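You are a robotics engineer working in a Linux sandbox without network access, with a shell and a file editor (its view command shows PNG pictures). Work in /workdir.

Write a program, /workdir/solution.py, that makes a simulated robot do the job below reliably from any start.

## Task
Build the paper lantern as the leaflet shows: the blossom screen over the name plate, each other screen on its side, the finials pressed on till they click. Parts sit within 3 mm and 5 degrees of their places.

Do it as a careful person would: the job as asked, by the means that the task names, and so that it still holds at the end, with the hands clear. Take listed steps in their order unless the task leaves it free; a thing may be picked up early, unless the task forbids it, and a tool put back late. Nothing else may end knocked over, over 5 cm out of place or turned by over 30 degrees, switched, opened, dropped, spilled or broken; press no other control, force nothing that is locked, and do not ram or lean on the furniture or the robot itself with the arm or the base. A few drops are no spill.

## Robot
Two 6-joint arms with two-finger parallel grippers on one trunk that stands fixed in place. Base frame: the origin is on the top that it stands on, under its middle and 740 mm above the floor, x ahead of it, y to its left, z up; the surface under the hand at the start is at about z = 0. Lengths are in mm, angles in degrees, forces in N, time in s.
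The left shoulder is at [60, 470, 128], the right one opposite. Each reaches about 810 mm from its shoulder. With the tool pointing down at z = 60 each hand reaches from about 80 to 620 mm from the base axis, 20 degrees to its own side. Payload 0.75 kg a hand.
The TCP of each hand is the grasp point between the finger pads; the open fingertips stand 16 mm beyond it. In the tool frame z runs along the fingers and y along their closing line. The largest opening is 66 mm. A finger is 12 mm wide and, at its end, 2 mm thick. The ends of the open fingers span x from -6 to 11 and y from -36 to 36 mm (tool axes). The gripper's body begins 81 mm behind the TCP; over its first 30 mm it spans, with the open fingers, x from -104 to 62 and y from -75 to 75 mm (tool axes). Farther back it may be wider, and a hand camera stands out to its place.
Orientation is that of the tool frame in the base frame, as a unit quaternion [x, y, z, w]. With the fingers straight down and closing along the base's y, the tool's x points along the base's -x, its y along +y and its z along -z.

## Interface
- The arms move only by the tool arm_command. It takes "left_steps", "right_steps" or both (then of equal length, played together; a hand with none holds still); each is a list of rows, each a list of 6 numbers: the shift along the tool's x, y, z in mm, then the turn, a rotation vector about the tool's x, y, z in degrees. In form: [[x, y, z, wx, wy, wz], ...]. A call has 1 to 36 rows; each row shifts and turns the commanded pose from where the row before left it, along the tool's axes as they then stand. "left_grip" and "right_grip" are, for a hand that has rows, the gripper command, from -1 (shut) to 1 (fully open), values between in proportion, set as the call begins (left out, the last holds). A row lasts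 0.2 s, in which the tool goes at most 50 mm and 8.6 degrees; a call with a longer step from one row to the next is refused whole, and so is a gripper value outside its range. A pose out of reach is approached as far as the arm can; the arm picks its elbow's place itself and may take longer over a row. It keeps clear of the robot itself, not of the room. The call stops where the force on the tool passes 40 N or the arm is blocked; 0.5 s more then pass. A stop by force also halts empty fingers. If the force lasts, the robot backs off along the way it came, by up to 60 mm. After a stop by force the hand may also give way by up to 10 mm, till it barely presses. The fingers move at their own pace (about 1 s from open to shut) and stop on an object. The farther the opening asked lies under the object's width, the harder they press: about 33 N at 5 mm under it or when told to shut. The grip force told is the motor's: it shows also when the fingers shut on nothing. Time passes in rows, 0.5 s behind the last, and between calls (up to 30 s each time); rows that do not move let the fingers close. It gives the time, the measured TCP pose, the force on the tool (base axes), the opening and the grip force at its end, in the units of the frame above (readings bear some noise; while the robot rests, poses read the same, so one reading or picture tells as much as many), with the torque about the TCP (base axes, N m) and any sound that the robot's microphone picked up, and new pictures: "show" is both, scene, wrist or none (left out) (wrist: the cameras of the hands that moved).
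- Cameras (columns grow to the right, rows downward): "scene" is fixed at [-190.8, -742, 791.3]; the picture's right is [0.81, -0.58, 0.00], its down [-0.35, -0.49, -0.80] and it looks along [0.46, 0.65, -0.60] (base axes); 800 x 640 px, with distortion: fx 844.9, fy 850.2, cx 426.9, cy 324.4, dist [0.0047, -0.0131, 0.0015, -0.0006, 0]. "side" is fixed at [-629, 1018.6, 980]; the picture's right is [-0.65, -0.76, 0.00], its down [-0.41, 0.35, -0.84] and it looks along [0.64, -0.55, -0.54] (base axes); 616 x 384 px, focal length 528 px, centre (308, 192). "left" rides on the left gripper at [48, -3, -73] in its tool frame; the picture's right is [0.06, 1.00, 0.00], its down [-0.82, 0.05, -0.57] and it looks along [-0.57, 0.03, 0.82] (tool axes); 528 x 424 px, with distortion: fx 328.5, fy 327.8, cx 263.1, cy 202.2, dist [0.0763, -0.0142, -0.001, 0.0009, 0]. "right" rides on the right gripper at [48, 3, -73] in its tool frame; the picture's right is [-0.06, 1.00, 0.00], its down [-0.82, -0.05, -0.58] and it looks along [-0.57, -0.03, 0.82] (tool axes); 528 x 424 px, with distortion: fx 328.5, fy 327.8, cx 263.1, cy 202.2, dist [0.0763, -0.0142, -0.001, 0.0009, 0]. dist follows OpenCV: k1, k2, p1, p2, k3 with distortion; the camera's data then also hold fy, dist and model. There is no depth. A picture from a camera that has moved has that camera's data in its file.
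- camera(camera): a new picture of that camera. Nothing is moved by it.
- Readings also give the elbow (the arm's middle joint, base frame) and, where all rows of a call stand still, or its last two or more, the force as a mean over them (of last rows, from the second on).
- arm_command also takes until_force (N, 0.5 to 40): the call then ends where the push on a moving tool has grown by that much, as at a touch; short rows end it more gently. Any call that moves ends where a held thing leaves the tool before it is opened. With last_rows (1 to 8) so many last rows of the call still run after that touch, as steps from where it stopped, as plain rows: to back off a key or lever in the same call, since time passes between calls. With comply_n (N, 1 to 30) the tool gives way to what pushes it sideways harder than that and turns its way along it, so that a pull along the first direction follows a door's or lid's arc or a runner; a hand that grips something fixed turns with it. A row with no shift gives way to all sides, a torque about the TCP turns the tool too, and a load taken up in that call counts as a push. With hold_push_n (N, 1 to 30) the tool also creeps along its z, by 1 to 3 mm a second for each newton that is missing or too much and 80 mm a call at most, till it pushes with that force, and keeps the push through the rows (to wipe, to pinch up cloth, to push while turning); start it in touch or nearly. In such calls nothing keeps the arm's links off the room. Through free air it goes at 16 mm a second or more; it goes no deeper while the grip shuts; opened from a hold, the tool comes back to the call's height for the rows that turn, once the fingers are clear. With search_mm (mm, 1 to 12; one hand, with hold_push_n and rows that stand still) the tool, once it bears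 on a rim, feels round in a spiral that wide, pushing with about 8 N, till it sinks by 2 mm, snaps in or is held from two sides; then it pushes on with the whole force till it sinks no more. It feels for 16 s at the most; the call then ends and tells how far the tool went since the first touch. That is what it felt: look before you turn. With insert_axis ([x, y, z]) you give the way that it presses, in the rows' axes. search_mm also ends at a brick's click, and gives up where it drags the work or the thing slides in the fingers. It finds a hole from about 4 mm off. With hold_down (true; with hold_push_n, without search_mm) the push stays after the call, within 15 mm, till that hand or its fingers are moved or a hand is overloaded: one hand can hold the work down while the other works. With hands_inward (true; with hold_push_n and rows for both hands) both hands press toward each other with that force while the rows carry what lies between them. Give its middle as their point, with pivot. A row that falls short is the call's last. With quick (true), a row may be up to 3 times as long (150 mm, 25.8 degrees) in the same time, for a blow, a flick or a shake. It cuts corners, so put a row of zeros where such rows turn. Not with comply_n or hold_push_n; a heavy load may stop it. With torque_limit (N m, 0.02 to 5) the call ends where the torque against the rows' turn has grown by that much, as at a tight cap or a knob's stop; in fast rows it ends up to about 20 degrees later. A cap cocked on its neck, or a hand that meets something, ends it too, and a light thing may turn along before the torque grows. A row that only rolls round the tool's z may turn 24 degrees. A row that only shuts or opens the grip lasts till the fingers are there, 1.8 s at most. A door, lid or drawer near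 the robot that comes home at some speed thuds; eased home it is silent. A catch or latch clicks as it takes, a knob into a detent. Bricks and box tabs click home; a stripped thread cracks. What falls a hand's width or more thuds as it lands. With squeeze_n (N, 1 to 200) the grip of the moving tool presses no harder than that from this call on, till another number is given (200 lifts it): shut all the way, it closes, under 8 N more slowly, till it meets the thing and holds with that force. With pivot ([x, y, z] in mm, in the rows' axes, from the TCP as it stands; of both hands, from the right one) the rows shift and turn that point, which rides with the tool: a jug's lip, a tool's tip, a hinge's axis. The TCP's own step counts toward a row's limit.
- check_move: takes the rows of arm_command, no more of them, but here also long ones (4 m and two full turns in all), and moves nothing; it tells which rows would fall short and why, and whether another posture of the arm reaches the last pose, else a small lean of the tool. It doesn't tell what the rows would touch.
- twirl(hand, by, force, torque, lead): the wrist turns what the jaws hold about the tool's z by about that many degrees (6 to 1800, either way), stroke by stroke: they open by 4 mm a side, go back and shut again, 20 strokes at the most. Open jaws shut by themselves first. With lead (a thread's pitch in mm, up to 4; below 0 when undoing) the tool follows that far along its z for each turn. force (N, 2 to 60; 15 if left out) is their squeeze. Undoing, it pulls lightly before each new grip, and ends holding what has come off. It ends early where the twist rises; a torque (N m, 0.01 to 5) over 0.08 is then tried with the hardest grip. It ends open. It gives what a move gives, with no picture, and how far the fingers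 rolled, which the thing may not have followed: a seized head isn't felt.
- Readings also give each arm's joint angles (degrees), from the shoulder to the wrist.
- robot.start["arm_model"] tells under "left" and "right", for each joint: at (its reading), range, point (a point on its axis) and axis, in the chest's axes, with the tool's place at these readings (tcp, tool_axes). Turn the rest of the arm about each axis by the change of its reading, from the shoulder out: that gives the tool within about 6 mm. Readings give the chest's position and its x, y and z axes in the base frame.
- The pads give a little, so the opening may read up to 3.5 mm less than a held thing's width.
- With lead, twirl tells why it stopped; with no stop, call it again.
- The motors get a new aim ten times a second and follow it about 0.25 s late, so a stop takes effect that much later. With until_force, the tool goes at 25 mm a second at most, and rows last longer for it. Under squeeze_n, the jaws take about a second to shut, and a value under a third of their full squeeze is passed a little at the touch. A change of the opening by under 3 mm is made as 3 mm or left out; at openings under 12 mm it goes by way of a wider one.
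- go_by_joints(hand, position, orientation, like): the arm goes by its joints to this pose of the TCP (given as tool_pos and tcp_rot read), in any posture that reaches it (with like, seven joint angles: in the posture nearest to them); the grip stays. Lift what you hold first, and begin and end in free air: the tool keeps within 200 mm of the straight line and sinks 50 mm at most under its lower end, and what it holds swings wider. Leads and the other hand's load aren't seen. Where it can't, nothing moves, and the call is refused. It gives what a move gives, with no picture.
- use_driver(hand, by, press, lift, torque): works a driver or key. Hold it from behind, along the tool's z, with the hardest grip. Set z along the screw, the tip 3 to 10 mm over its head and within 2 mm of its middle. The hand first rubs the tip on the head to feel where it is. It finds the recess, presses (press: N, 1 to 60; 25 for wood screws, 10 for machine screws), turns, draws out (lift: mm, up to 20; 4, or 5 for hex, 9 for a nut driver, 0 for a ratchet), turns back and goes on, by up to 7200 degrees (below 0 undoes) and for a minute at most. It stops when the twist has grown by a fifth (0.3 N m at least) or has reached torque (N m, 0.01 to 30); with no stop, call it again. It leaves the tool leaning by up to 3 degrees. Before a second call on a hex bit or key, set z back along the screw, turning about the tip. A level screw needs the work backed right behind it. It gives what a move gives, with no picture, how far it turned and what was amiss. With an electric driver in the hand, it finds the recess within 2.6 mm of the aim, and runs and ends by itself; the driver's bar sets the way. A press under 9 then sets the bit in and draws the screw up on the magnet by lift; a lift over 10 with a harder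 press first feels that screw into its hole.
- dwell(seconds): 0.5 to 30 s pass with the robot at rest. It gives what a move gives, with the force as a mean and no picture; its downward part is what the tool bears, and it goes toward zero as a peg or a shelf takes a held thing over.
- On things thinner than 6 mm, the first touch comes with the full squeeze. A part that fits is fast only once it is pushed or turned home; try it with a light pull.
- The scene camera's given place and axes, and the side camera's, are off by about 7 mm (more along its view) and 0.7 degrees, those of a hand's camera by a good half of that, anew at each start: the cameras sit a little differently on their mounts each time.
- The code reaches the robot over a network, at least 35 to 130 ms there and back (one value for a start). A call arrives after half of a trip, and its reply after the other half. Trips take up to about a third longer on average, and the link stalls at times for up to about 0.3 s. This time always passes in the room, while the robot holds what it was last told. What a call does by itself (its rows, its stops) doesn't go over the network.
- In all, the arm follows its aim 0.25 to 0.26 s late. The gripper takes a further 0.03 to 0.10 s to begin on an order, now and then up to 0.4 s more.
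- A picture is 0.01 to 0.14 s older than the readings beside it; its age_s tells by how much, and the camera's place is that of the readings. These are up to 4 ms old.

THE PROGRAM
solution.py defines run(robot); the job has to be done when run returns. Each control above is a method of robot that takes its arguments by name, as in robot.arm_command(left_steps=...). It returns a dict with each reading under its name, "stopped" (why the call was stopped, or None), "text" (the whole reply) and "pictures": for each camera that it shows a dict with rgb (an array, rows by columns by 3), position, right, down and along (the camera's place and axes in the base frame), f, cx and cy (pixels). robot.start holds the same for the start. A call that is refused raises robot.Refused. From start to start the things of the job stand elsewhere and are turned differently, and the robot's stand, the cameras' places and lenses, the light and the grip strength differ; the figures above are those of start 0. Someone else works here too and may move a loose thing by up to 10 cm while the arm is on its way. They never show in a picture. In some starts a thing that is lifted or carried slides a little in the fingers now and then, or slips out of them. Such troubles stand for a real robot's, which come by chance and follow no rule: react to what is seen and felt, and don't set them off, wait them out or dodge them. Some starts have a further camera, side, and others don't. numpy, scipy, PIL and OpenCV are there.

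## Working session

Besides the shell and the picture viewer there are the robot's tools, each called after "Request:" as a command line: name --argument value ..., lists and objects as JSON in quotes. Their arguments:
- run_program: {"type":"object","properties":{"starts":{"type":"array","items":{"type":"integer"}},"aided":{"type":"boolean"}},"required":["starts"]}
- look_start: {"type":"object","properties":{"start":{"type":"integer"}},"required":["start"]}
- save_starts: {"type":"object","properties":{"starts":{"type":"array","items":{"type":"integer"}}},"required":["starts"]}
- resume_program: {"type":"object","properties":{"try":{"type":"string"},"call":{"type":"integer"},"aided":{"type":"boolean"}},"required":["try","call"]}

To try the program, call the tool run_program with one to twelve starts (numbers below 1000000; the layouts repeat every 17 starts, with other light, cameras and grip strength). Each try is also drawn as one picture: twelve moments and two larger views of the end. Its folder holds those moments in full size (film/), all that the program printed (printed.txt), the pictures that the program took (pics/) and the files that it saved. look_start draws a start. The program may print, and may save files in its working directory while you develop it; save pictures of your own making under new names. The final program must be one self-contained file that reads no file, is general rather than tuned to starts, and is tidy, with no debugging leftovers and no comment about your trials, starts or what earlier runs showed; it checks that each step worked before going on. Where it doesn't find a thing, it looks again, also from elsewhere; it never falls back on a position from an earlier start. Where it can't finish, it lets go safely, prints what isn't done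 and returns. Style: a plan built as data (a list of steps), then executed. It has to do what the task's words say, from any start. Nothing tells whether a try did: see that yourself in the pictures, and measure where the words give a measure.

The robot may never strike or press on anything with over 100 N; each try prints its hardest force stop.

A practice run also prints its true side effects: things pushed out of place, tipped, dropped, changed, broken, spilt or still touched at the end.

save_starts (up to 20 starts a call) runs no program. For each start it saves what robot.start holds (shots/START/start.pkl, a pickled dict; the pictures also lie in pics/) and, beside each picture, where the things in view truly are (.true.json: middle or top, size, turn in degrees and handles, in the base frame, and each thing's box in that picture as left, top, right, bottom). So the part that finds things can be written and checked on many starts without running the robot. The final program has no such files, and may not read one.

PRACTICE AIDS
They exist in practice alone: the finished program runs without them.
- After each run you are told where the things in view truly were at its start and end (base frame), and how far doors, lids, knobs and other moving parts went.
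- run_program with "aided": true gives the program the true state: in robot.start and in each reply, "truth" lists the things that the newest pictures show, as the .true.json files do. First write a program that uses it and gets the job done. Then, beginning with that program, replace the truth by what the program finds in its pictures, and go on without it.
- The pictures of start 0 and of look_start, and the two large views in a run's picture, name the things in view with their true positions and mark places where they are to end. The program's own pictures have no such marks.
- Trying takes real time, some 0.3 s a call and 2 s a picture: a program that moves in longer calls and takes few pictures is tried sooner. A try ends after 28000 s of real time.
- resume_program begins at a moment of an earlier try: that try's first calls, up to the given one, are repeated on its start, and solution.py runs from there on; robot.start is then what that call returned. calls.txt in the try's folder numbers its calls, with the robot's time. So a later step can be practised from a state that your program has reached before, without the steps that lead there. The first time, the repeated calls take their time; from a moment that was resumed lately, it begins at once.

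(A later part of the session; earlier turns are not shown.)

View /workdir/tmp/m0.png

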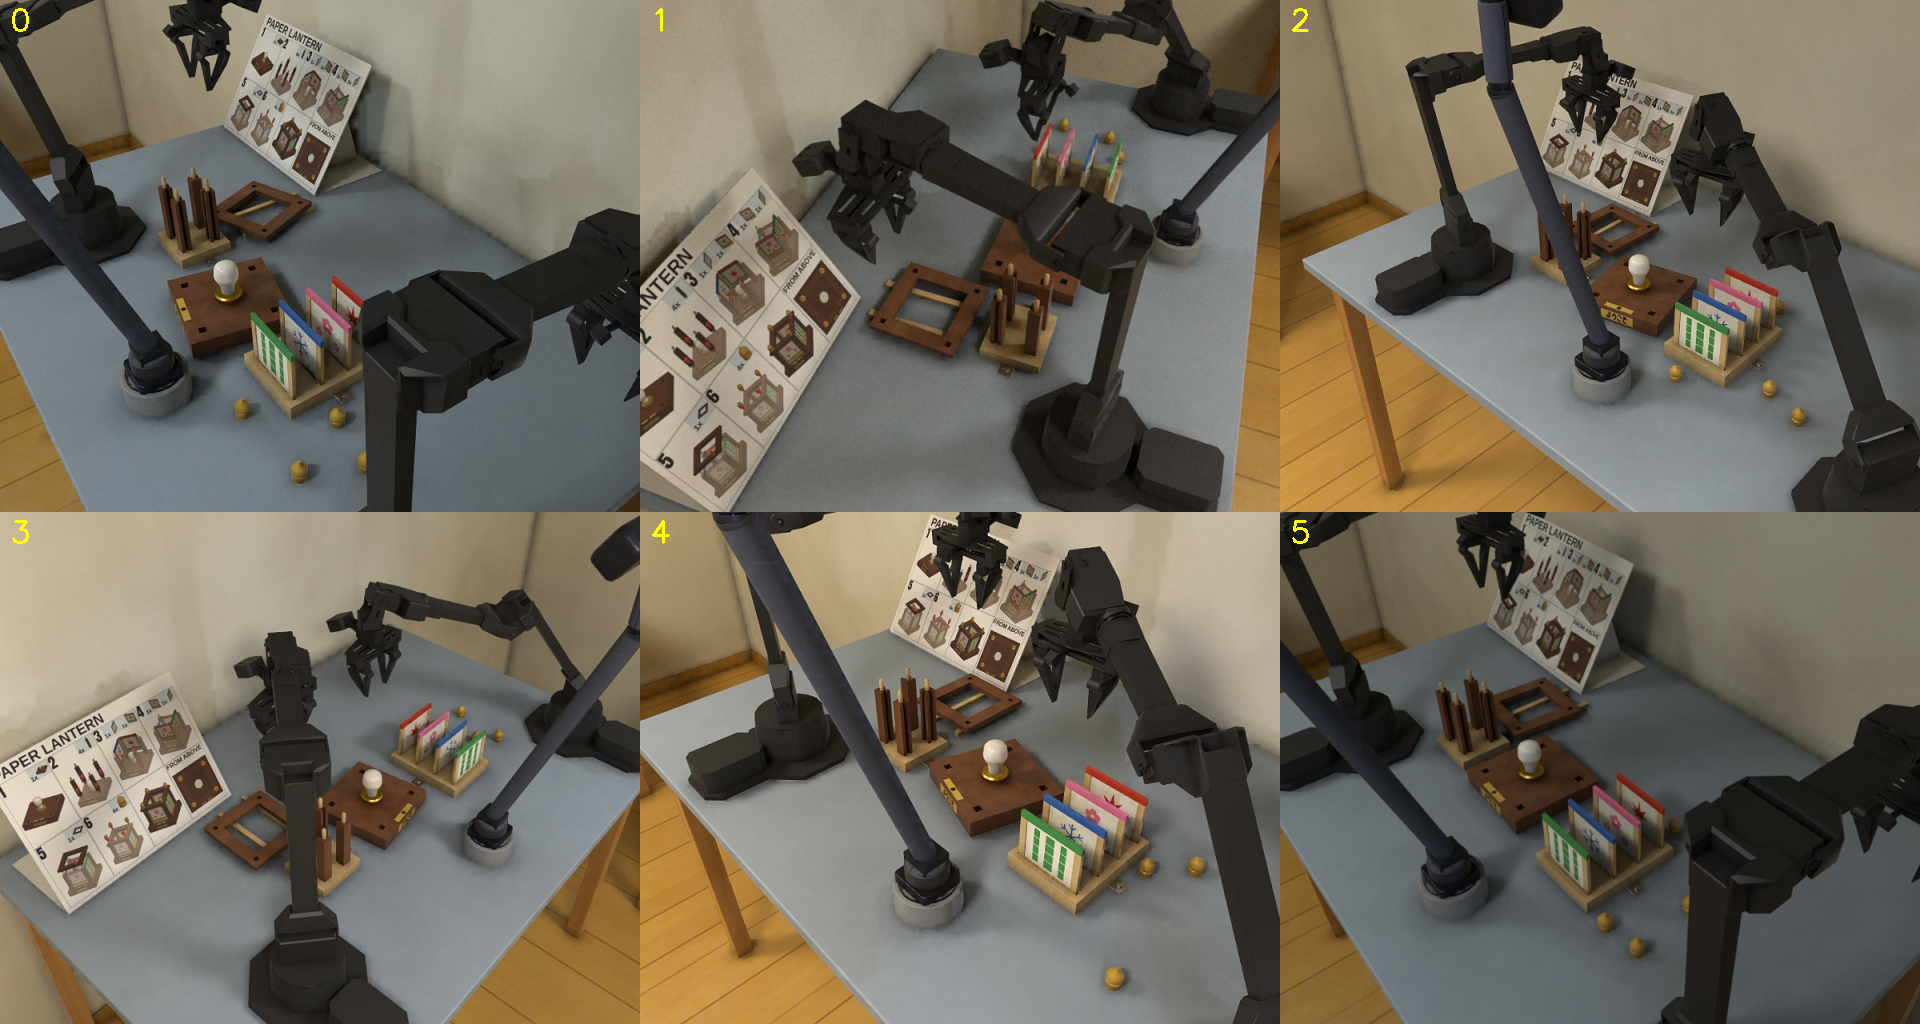

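View /workdir/tmp/m1.png

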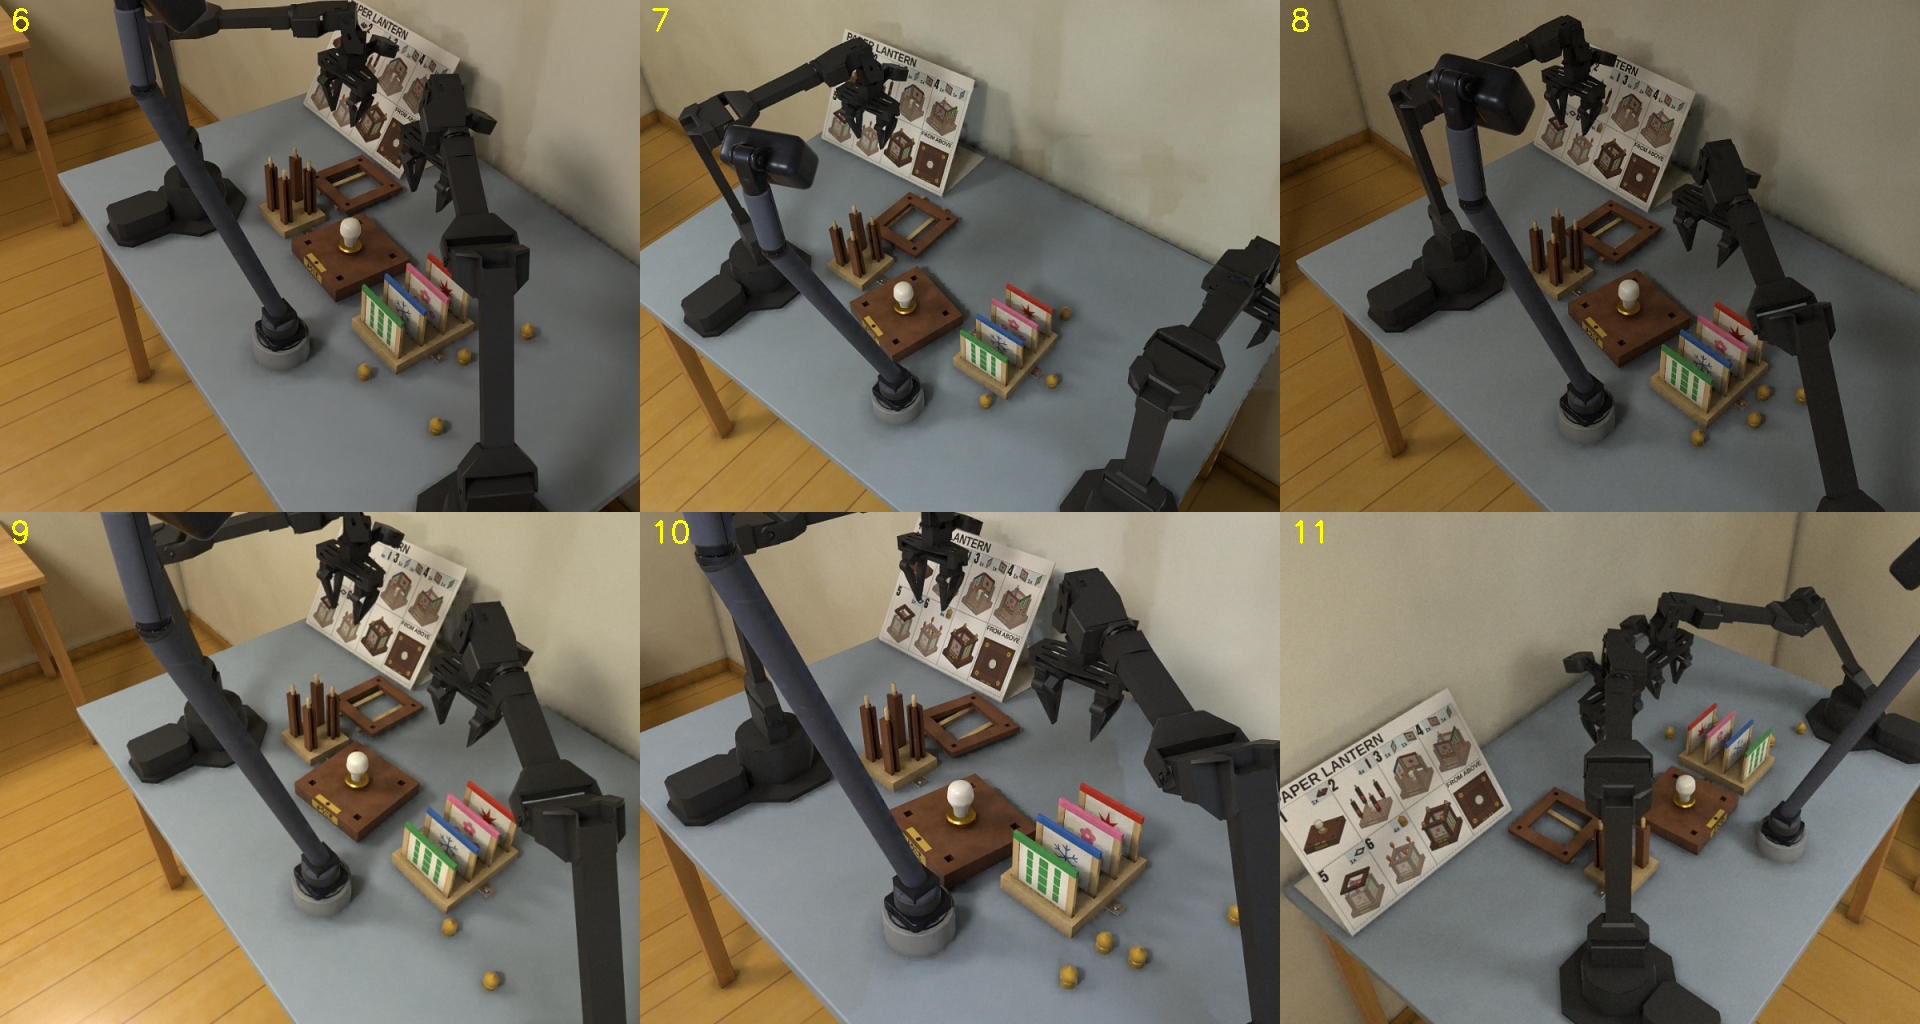

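View /workdir/tmp/m2.png

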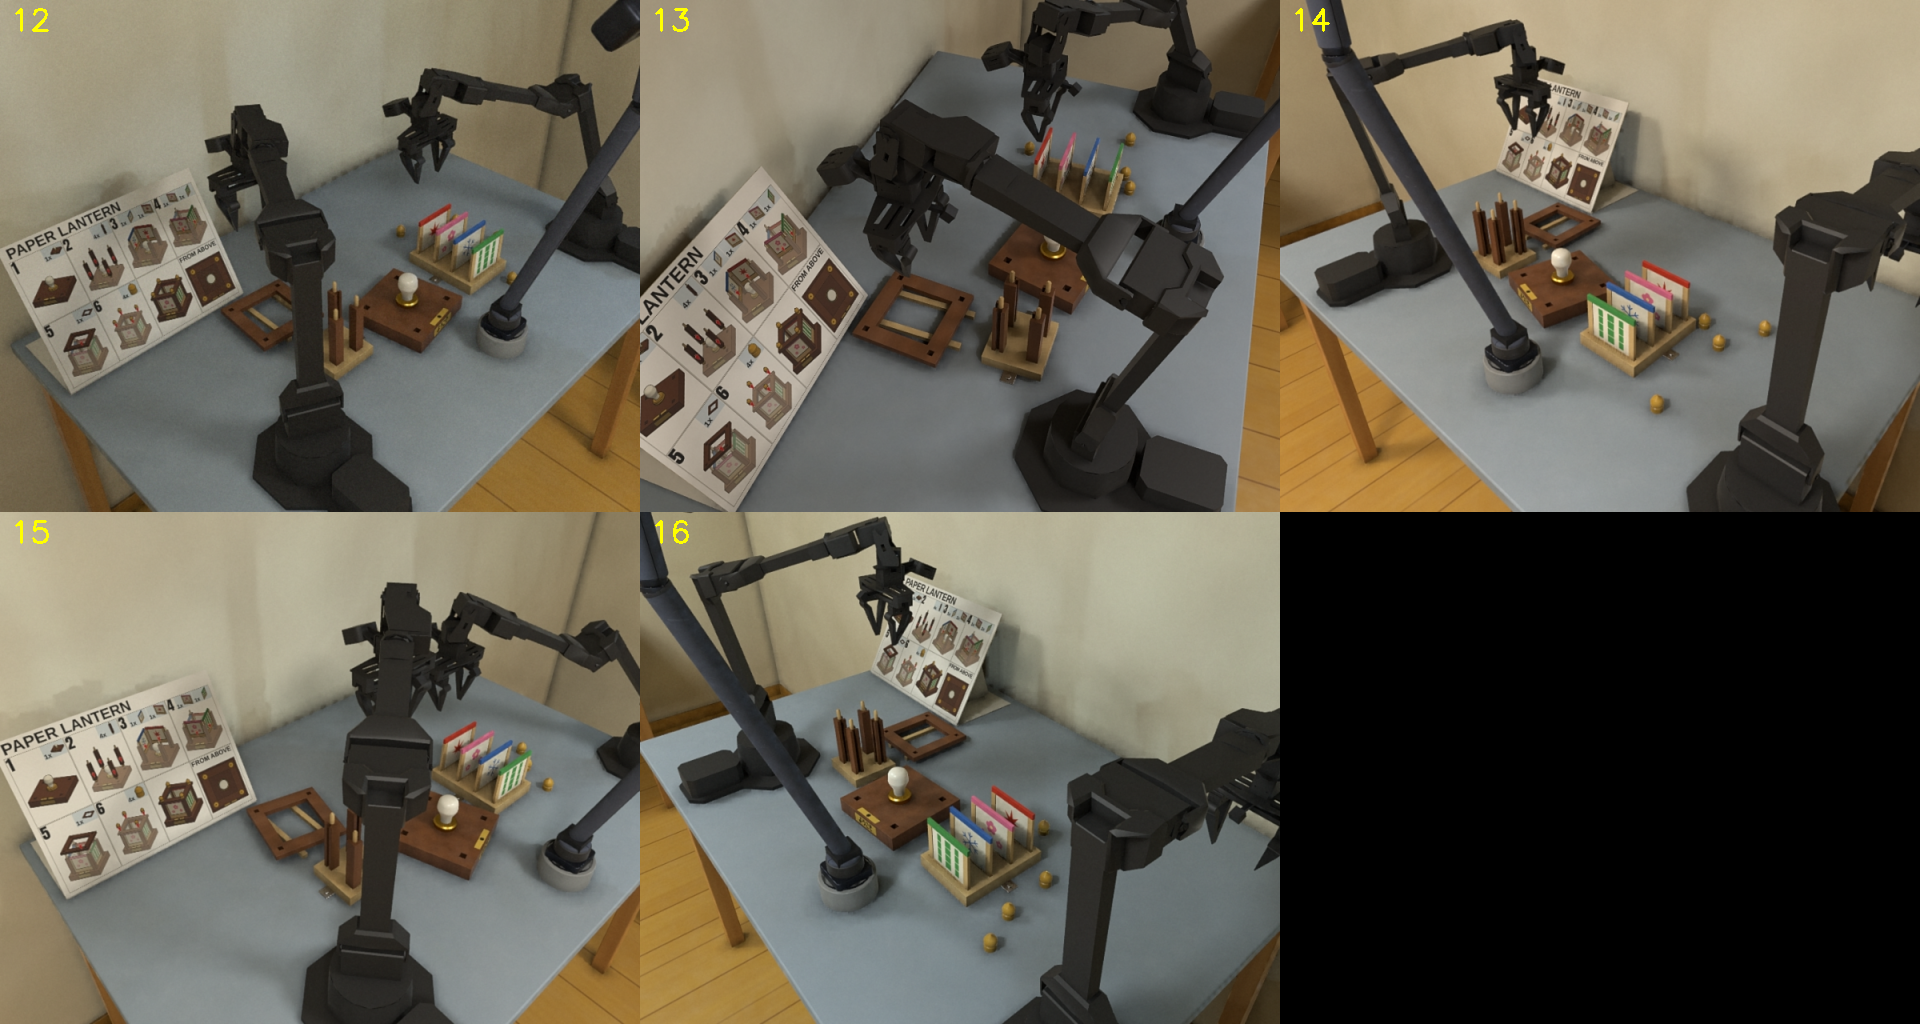

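```bash
cd /workdir; cat > tmp/lay.py <<'E'
import json,glob,pickle,numpy as np,cv2
for s in range(17):
    th={}
    for c in ['scene','side','left','right']:
        try: d=json.load(open(f'shots/{s}/pics/000_{c}.true.json'))
        except: continue
        for t in d['things']:
            th[(t['name'],tuple(t['centre']))]=t
    st=pickle.load(open(f'shots/{s}/start.pkl','rb'))
    o=f'{s} '
    for k in sorted(th): 
        t=th[k]
        o+=t['name'].split()[-1 if 'lantern' in t['name'] else 0][:4]+'(%d,%d'%tuple(t['centre'][:2])+(')' if t['name']=='finial' else ',%d)'%t['yaw'])+' '
    print(o, 'side' in st['pictures'])
E
python3 tmp/lay.py
```

```text
0 blue(200,-95,-90) crow(376,335,-68) fini(84,-111) fini(92,-251) fini(174,-292) fini(188,-207) gree(150,-95,-90) groo(185,288,-90) groo(185,343,-90) groo(245,288,180) groo(245,342,0) base(178,100,-102) pink(250,-95,-90) red(300,-95,-90)  True
1 blue(200,-95,-90) crow(379,315,-93) fini(152,-219) fini(187,-282) fini(298,-292) fini(318,-196) gree(150,-95,-90) groo(185,287,-90) groo(185,342,-90) groo(245,287,180) groo(245,342,0) base(234,127,-90) leaf(606,540,-89) pink(250,-95,-90) red(300,-95,-90)  True
2 blue(200,-95,-90) crow(380,336,-93) fini(97,-86) fini(151,-298) fini(174,-228) fini(386,-112) gree(150,-95,-90) groo(185,287,-90) groo(185,342,-90) groo(245,287,180) groo(245,342,0) base(225,114,-77) leaf(597,531,-90) pink(250,-95,-90) red(300,-95,-90)  True
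3 blue(200,-145,-90) crow(380,285,-91) fini(173,-319) fini(210,-276) fini(296,-341) fini(312,-246) gree(150,-145,-90) groo(185,237,-90) groo(185,292,-90) groo(245,237,180) groo(245,292,0) base(250,71,-82) leaf(595,460,-88) pink(250,-145,-90) red(300,-145,-90)  True
4 blue(200,-95,-90) crow(401,343,-90) fini(86,-267) fini(277,-186) fini(334,-103) fini(335,-237) gree(150,-95,-90) groo(185,287,-90) groo(185,342,-90) groo(245,287,180) groo(245,342,0) base(244,111,-108) leaf(594,537,-90) pink(250,-95,-90) red(300,-95,-90)  True
5 blue(200,-95,-90) crow(372,341,-95) fini(141,-200) fini(149,-264) fini(261,-258) fini(361,-117) gree(150,-95,-90) groo(185,288,-90) groo(185,343,-90) groo(245,288,180) groo(245,342,0) base(236,132,-92) leaf(594,532,-92) pink(250,-95,-90) red(300,-95,-90)  True
6 blue(200,-95,-90) crow(390,326,-90) fini(87,-133) fini(120,-289) fini(255,-205) fini(392,-224) gree(150,-95,-90) groo(185,287,-90) groo(185,342,-90) groo(245,287,180) groo(245,342,0) base(238,126,-93) leaf(592,505,-89) pink(250,-95,-90) red(300,-95,-90)  True
7 blue(200,-95,-90) crow(382,305,-89) fini(104,-136) fini(222,-212) fini(359,-85) fini(382,-138) gree(150,-95,-90) groo(185,288,-90) groo(185,343,-90) groo(245,288,180) groo(245,342,0) base(168,132,-105) leaf(595,536,-87) pink(250,-95,-90) red(300,-95,-90)  True
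8 blue(200,-95,-90) crow(396,330,-87) fini(105,-168) fini(204,-215) fini(265,-191) fini(310,-245) gree(150,-95,-90) groo(185,287,-90) groo(185,342,-90) groo(245,287,180) groo(245,342,0) base(225,116,-99) leaf(609,540,-90) pink(250,-95,-90) red(300,-95,-90)  True
9 blue(200,-95,-90) crow(395,320,-90) fini(103,-286) fini(119,-186) fini(359,-86) fini(389,-251) gree(150,-95,-90) groo(185,287,-90) groo(185,342,-90) groo(245,287,180) groo(245,342,0) base(190,139,-83) leaf(596,534,-88) pink(250,-95,-90) red(300,-95,-90)  True
10 blue(200,-95,-90) crow(390,316,-101) fini(79,-204) fini(155,-204) fini(167,-249) fini(327,-307) gree(150,-95,-90) groo(185,287,-90) groo(185,342,-90) groo(245,287,180) groo(245,342,0) base(173,97,-100) leaf(609,540,-90) pink(250,-95,-90) red(300,-95,-90)  True
11 blue(200,-145,-90) crow(391,254,-86) fini(143,-364) fini(179,-274) fini(328,-251) fini(389,-146) gree(150,-145,-90) groo(185,237,-90) groo(185,292,-90) groo(245,237,180) groo(245,292,0) base(211,52,-87) pink(250,-145,-90) red(300,-145,-90)  True
12 blue(200,-145,-90) crow(390,285,-93) fini(97,-182) fini(335,-282) fini(403,-147) gree(150,-145,-90) groo(185,237,-90) groo(185,292,-90) groo(245,237,180) groo(245,292,0) base(194,72,-80) leaf(593,489,-89) pink(250,-145,-90) red(300,-145,-90)  True
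13 blue(200,-95,-90) crow(407,327,-94) fini(115,-140) fini(133,-183) fini(146,-305) fini(354,-193) gree(150,-95,-90) groo(185,287,-90) groo(185,342,-90) groo(245,287,180) groo(245,342,0) base(216,116,-103) leaf(606,517,-90) pink(250,-95,-90) red(300,-95,-90)  True
14 blue(200,-95,-90) crow(397,334,-88) fini(108,-238) fini(302,-226) fini(335,-170) fini(396,-267) gree(150,-95,-90) groo(185,288,-90) groo(185,343,-90) groo(245,288,180) groo(245,342,0) base(223,117,-105) leaf(609,540,-90) pink(250,-95,-90) red(300,-95,-90)  True
15 blue(250,-95,-90) crow(443,315,-103) fini(163,-204) fini(239,-231) fini(286,-279) fini(408,-202) gree(200,-95,-90) groo(235,287,-90) groo(235,342,-90) groo(295,287,180) groo(295,342,0) base(218,103,-71) pink(300,-95,-90) red(350,-95,-90)  True
16 blue(200,-95,-90) crow(390,332,-90) fini(113,-253) fini(178,-223) fini(280,-211) fini(378,-107) gree(150,-95,-90) groo(185,288,-90) groo(185,343,-90) groo(245,288,180) groo(245,342,0) base(194,130,-85) leaf(591,541,-90) pink(250,-95,-90) red(300,-95,-90)  True
```

```bash
cd /workdir; cat > tmp/leaf.py <<'E'
import cv2,numpy as np
im=cv2.imread('shots/13/pics/000_scene.png')
a=cv2.resize(im[190:640,0:300],None,fx=3,fy=3,interpolation=cv2.INTER_CUBIC)
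im=cv2.imread('shots/15/pics/000_scene.png')
b=cv2.resize(im[190:500,0:330],None,fx=4.354,fy=4.354,interpolation=cv2.INTER_CUBIC)
b=cv2.resize(b,(b.shape[1],a.shape[0]))
cv2.imwrite('tmp/a.png',np.hstack([a,b]))
ims=[np.hstack([cv2.imread(f'shots/{s}/pics/000_left.png'),cv2.imread(f'shots/{s}/pics/000_right.png')]) for s in [1,2,3,4,9,12]]
cv2.imwrite('tmp/b.png',np.vstack([np.hstack(ims[i:i+2]) for i in (0,2,4)]))
E
python3 tmp/leaf.py
```

```text
(no output)
```

View /workdir/tmp/a.png

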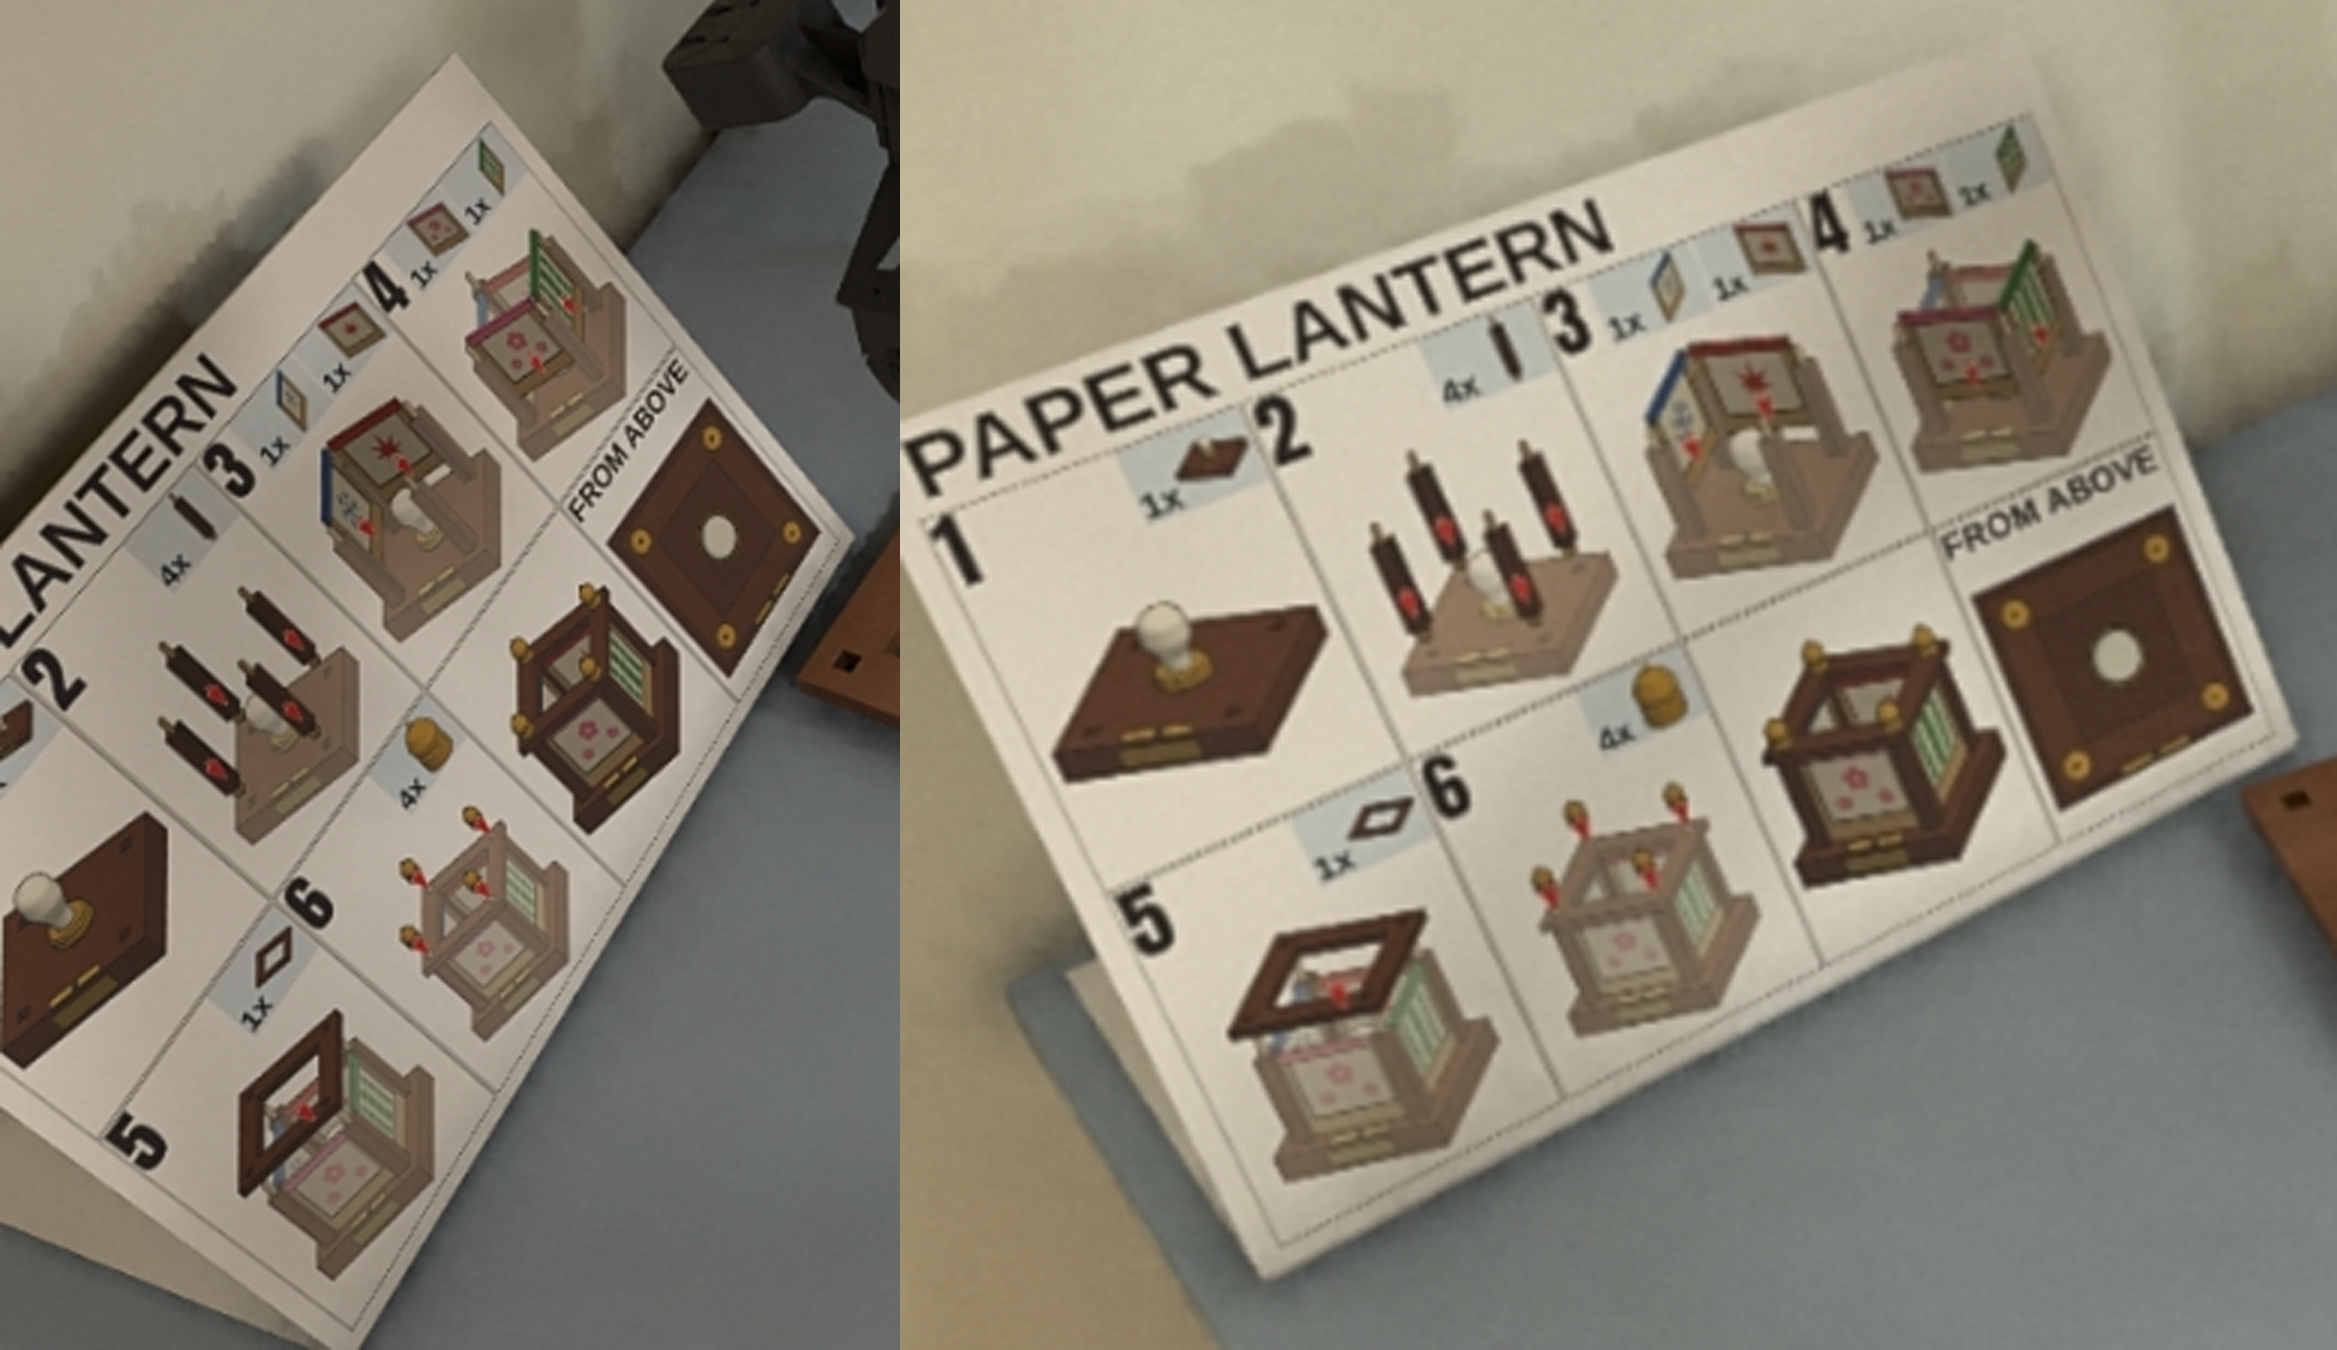

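View /workdir/tmp/b.png

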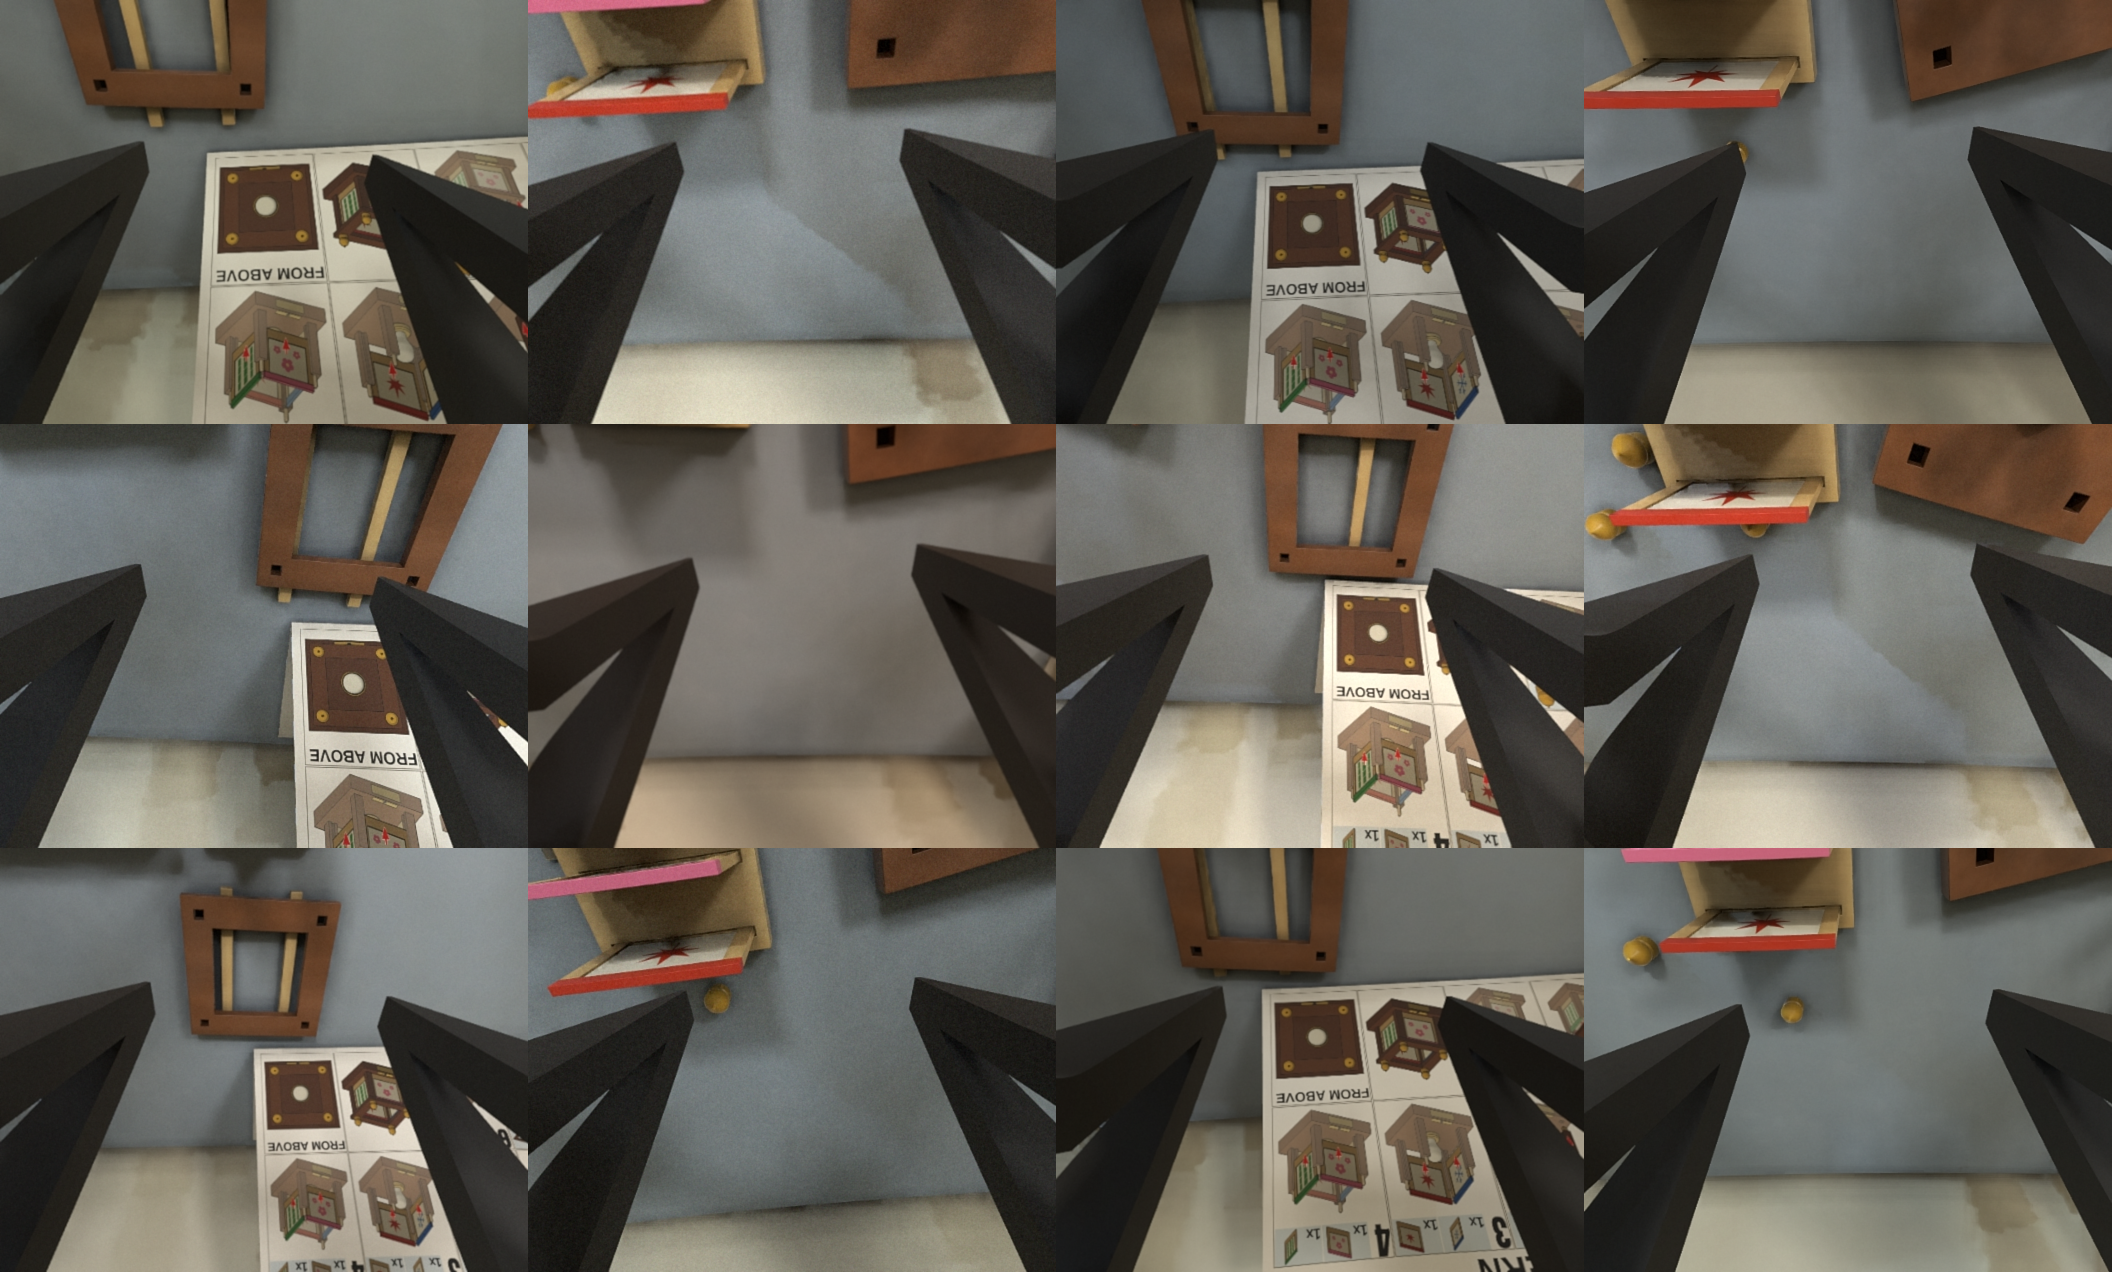

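Request:
look_start --start 10

```text
t: 0.0
left_tool_pos: [397.6, 403.6, 250.1]
left_tcp_rot: [0.001, 1.0, 0.003, -0.007]
left_ft_force: [0.7, 0.5, -0.3]
left_torque: [0.01, 0.02, 0.0]
left_finger_gap: 66.0
left_grasp_force: 0.0
left_joint angles: [11.2, -2.3, 0.0, 88.5, -0.1, 94.7, 11.1]
left_elbow: [107.1, 460.8, 429.8]
right_tool_pos: [286.5, -30.6, 223.9]
right_tcp_rot: [-0.002, 1.0, -0.008, -0.004]
right_ft_force: [0.5, 0.3, -0.4]
right_torque: [0.0, -0.03, -0.02]
right_finger_gap: 66.0
right_grasp_force: 0.1
right_joint angles: [62.7, 31.2, 0.0, 45.3, 0.1, 104.5, 62.5]
right_elbow: [155.1, -287.0, 354.0]
chest position: [-0.0, 0.0, 128.0]
chest axes: [[1.0, -0.0004, 0.0], [0.0004, 1.0, 0.0], [0.0, 0.0, 1.0]]
pictures: runs/002_start10/pics/000_scene.png, runs/002_start10/pics/000_right.png, runs/002_start10/pics/000_left.png, runs/002_start10/pics/000_side.png
```

View /workdir/runs/002_start10/pics/000_scene.png

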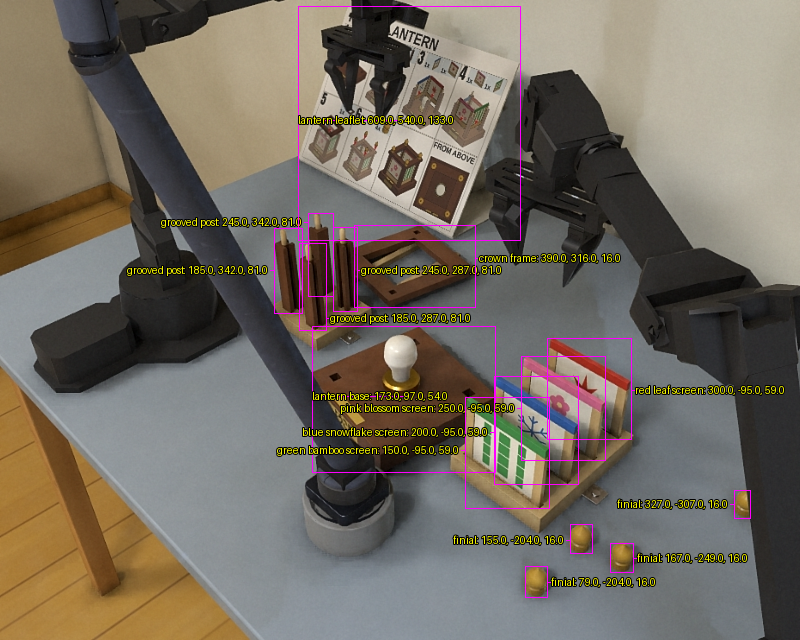

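```bash
cd /workdir; cat > tmp/leaf2.py <<'E'
import cv2,numpy as np,json,pickle
# rectify the leaflet of every layout from whichever fixed camera sees it
outs=[]
for s in range(17):
    st=pickle.load(open(f'shots/{s}/start.pkl','rb'))
    c=None
    for cam in ['scene','side','left']:
        for t in json.load(open(f'shots/{s}/pics/000_{cam}.true.json'))['things']:
            if 'leaflet' in t['name']: c=t
    cx,cy=(c['centre'][:2] if c else ((597,535) if s!=11 else (595,480)))
    row=[]
    for cam in ['scene','side']:
        p=st['pictures'][cam]
        R=np.array([p['right'],p['down'],p['along']])
        u,v=np.meshgrid(np.linspace(40,-240,280),np.linspace(1.05,0.35,200))
        P=np.stack([cx-96+v*140,cy+u,v*265],-1)
        q=(P-p['position'])@R.T
        row.append(cv2.remap(p['rgb'][...,::-1],(q[...,0]/q[...,2]*p['f']+p['cx']).astype('f4'),(q[...,1]/q[...,2]*p.get('fy',p['f'])+p['cy']).astype('f4'),cv2.INTER_CUBIC))
    o=np.hstack(row); cv2.putText(o,str(s),(5,20),0,.7,(0,255,255),2); outs.append(o)
outs.append(outs[0]*0)
cv2.imwrite('tmp/a.png',np.vstack([np.hstack(outs[i:i+3]) for i in range(0,18,3)]))
E
python3 tmp/leaf2.py
```

```text
(no output)
```

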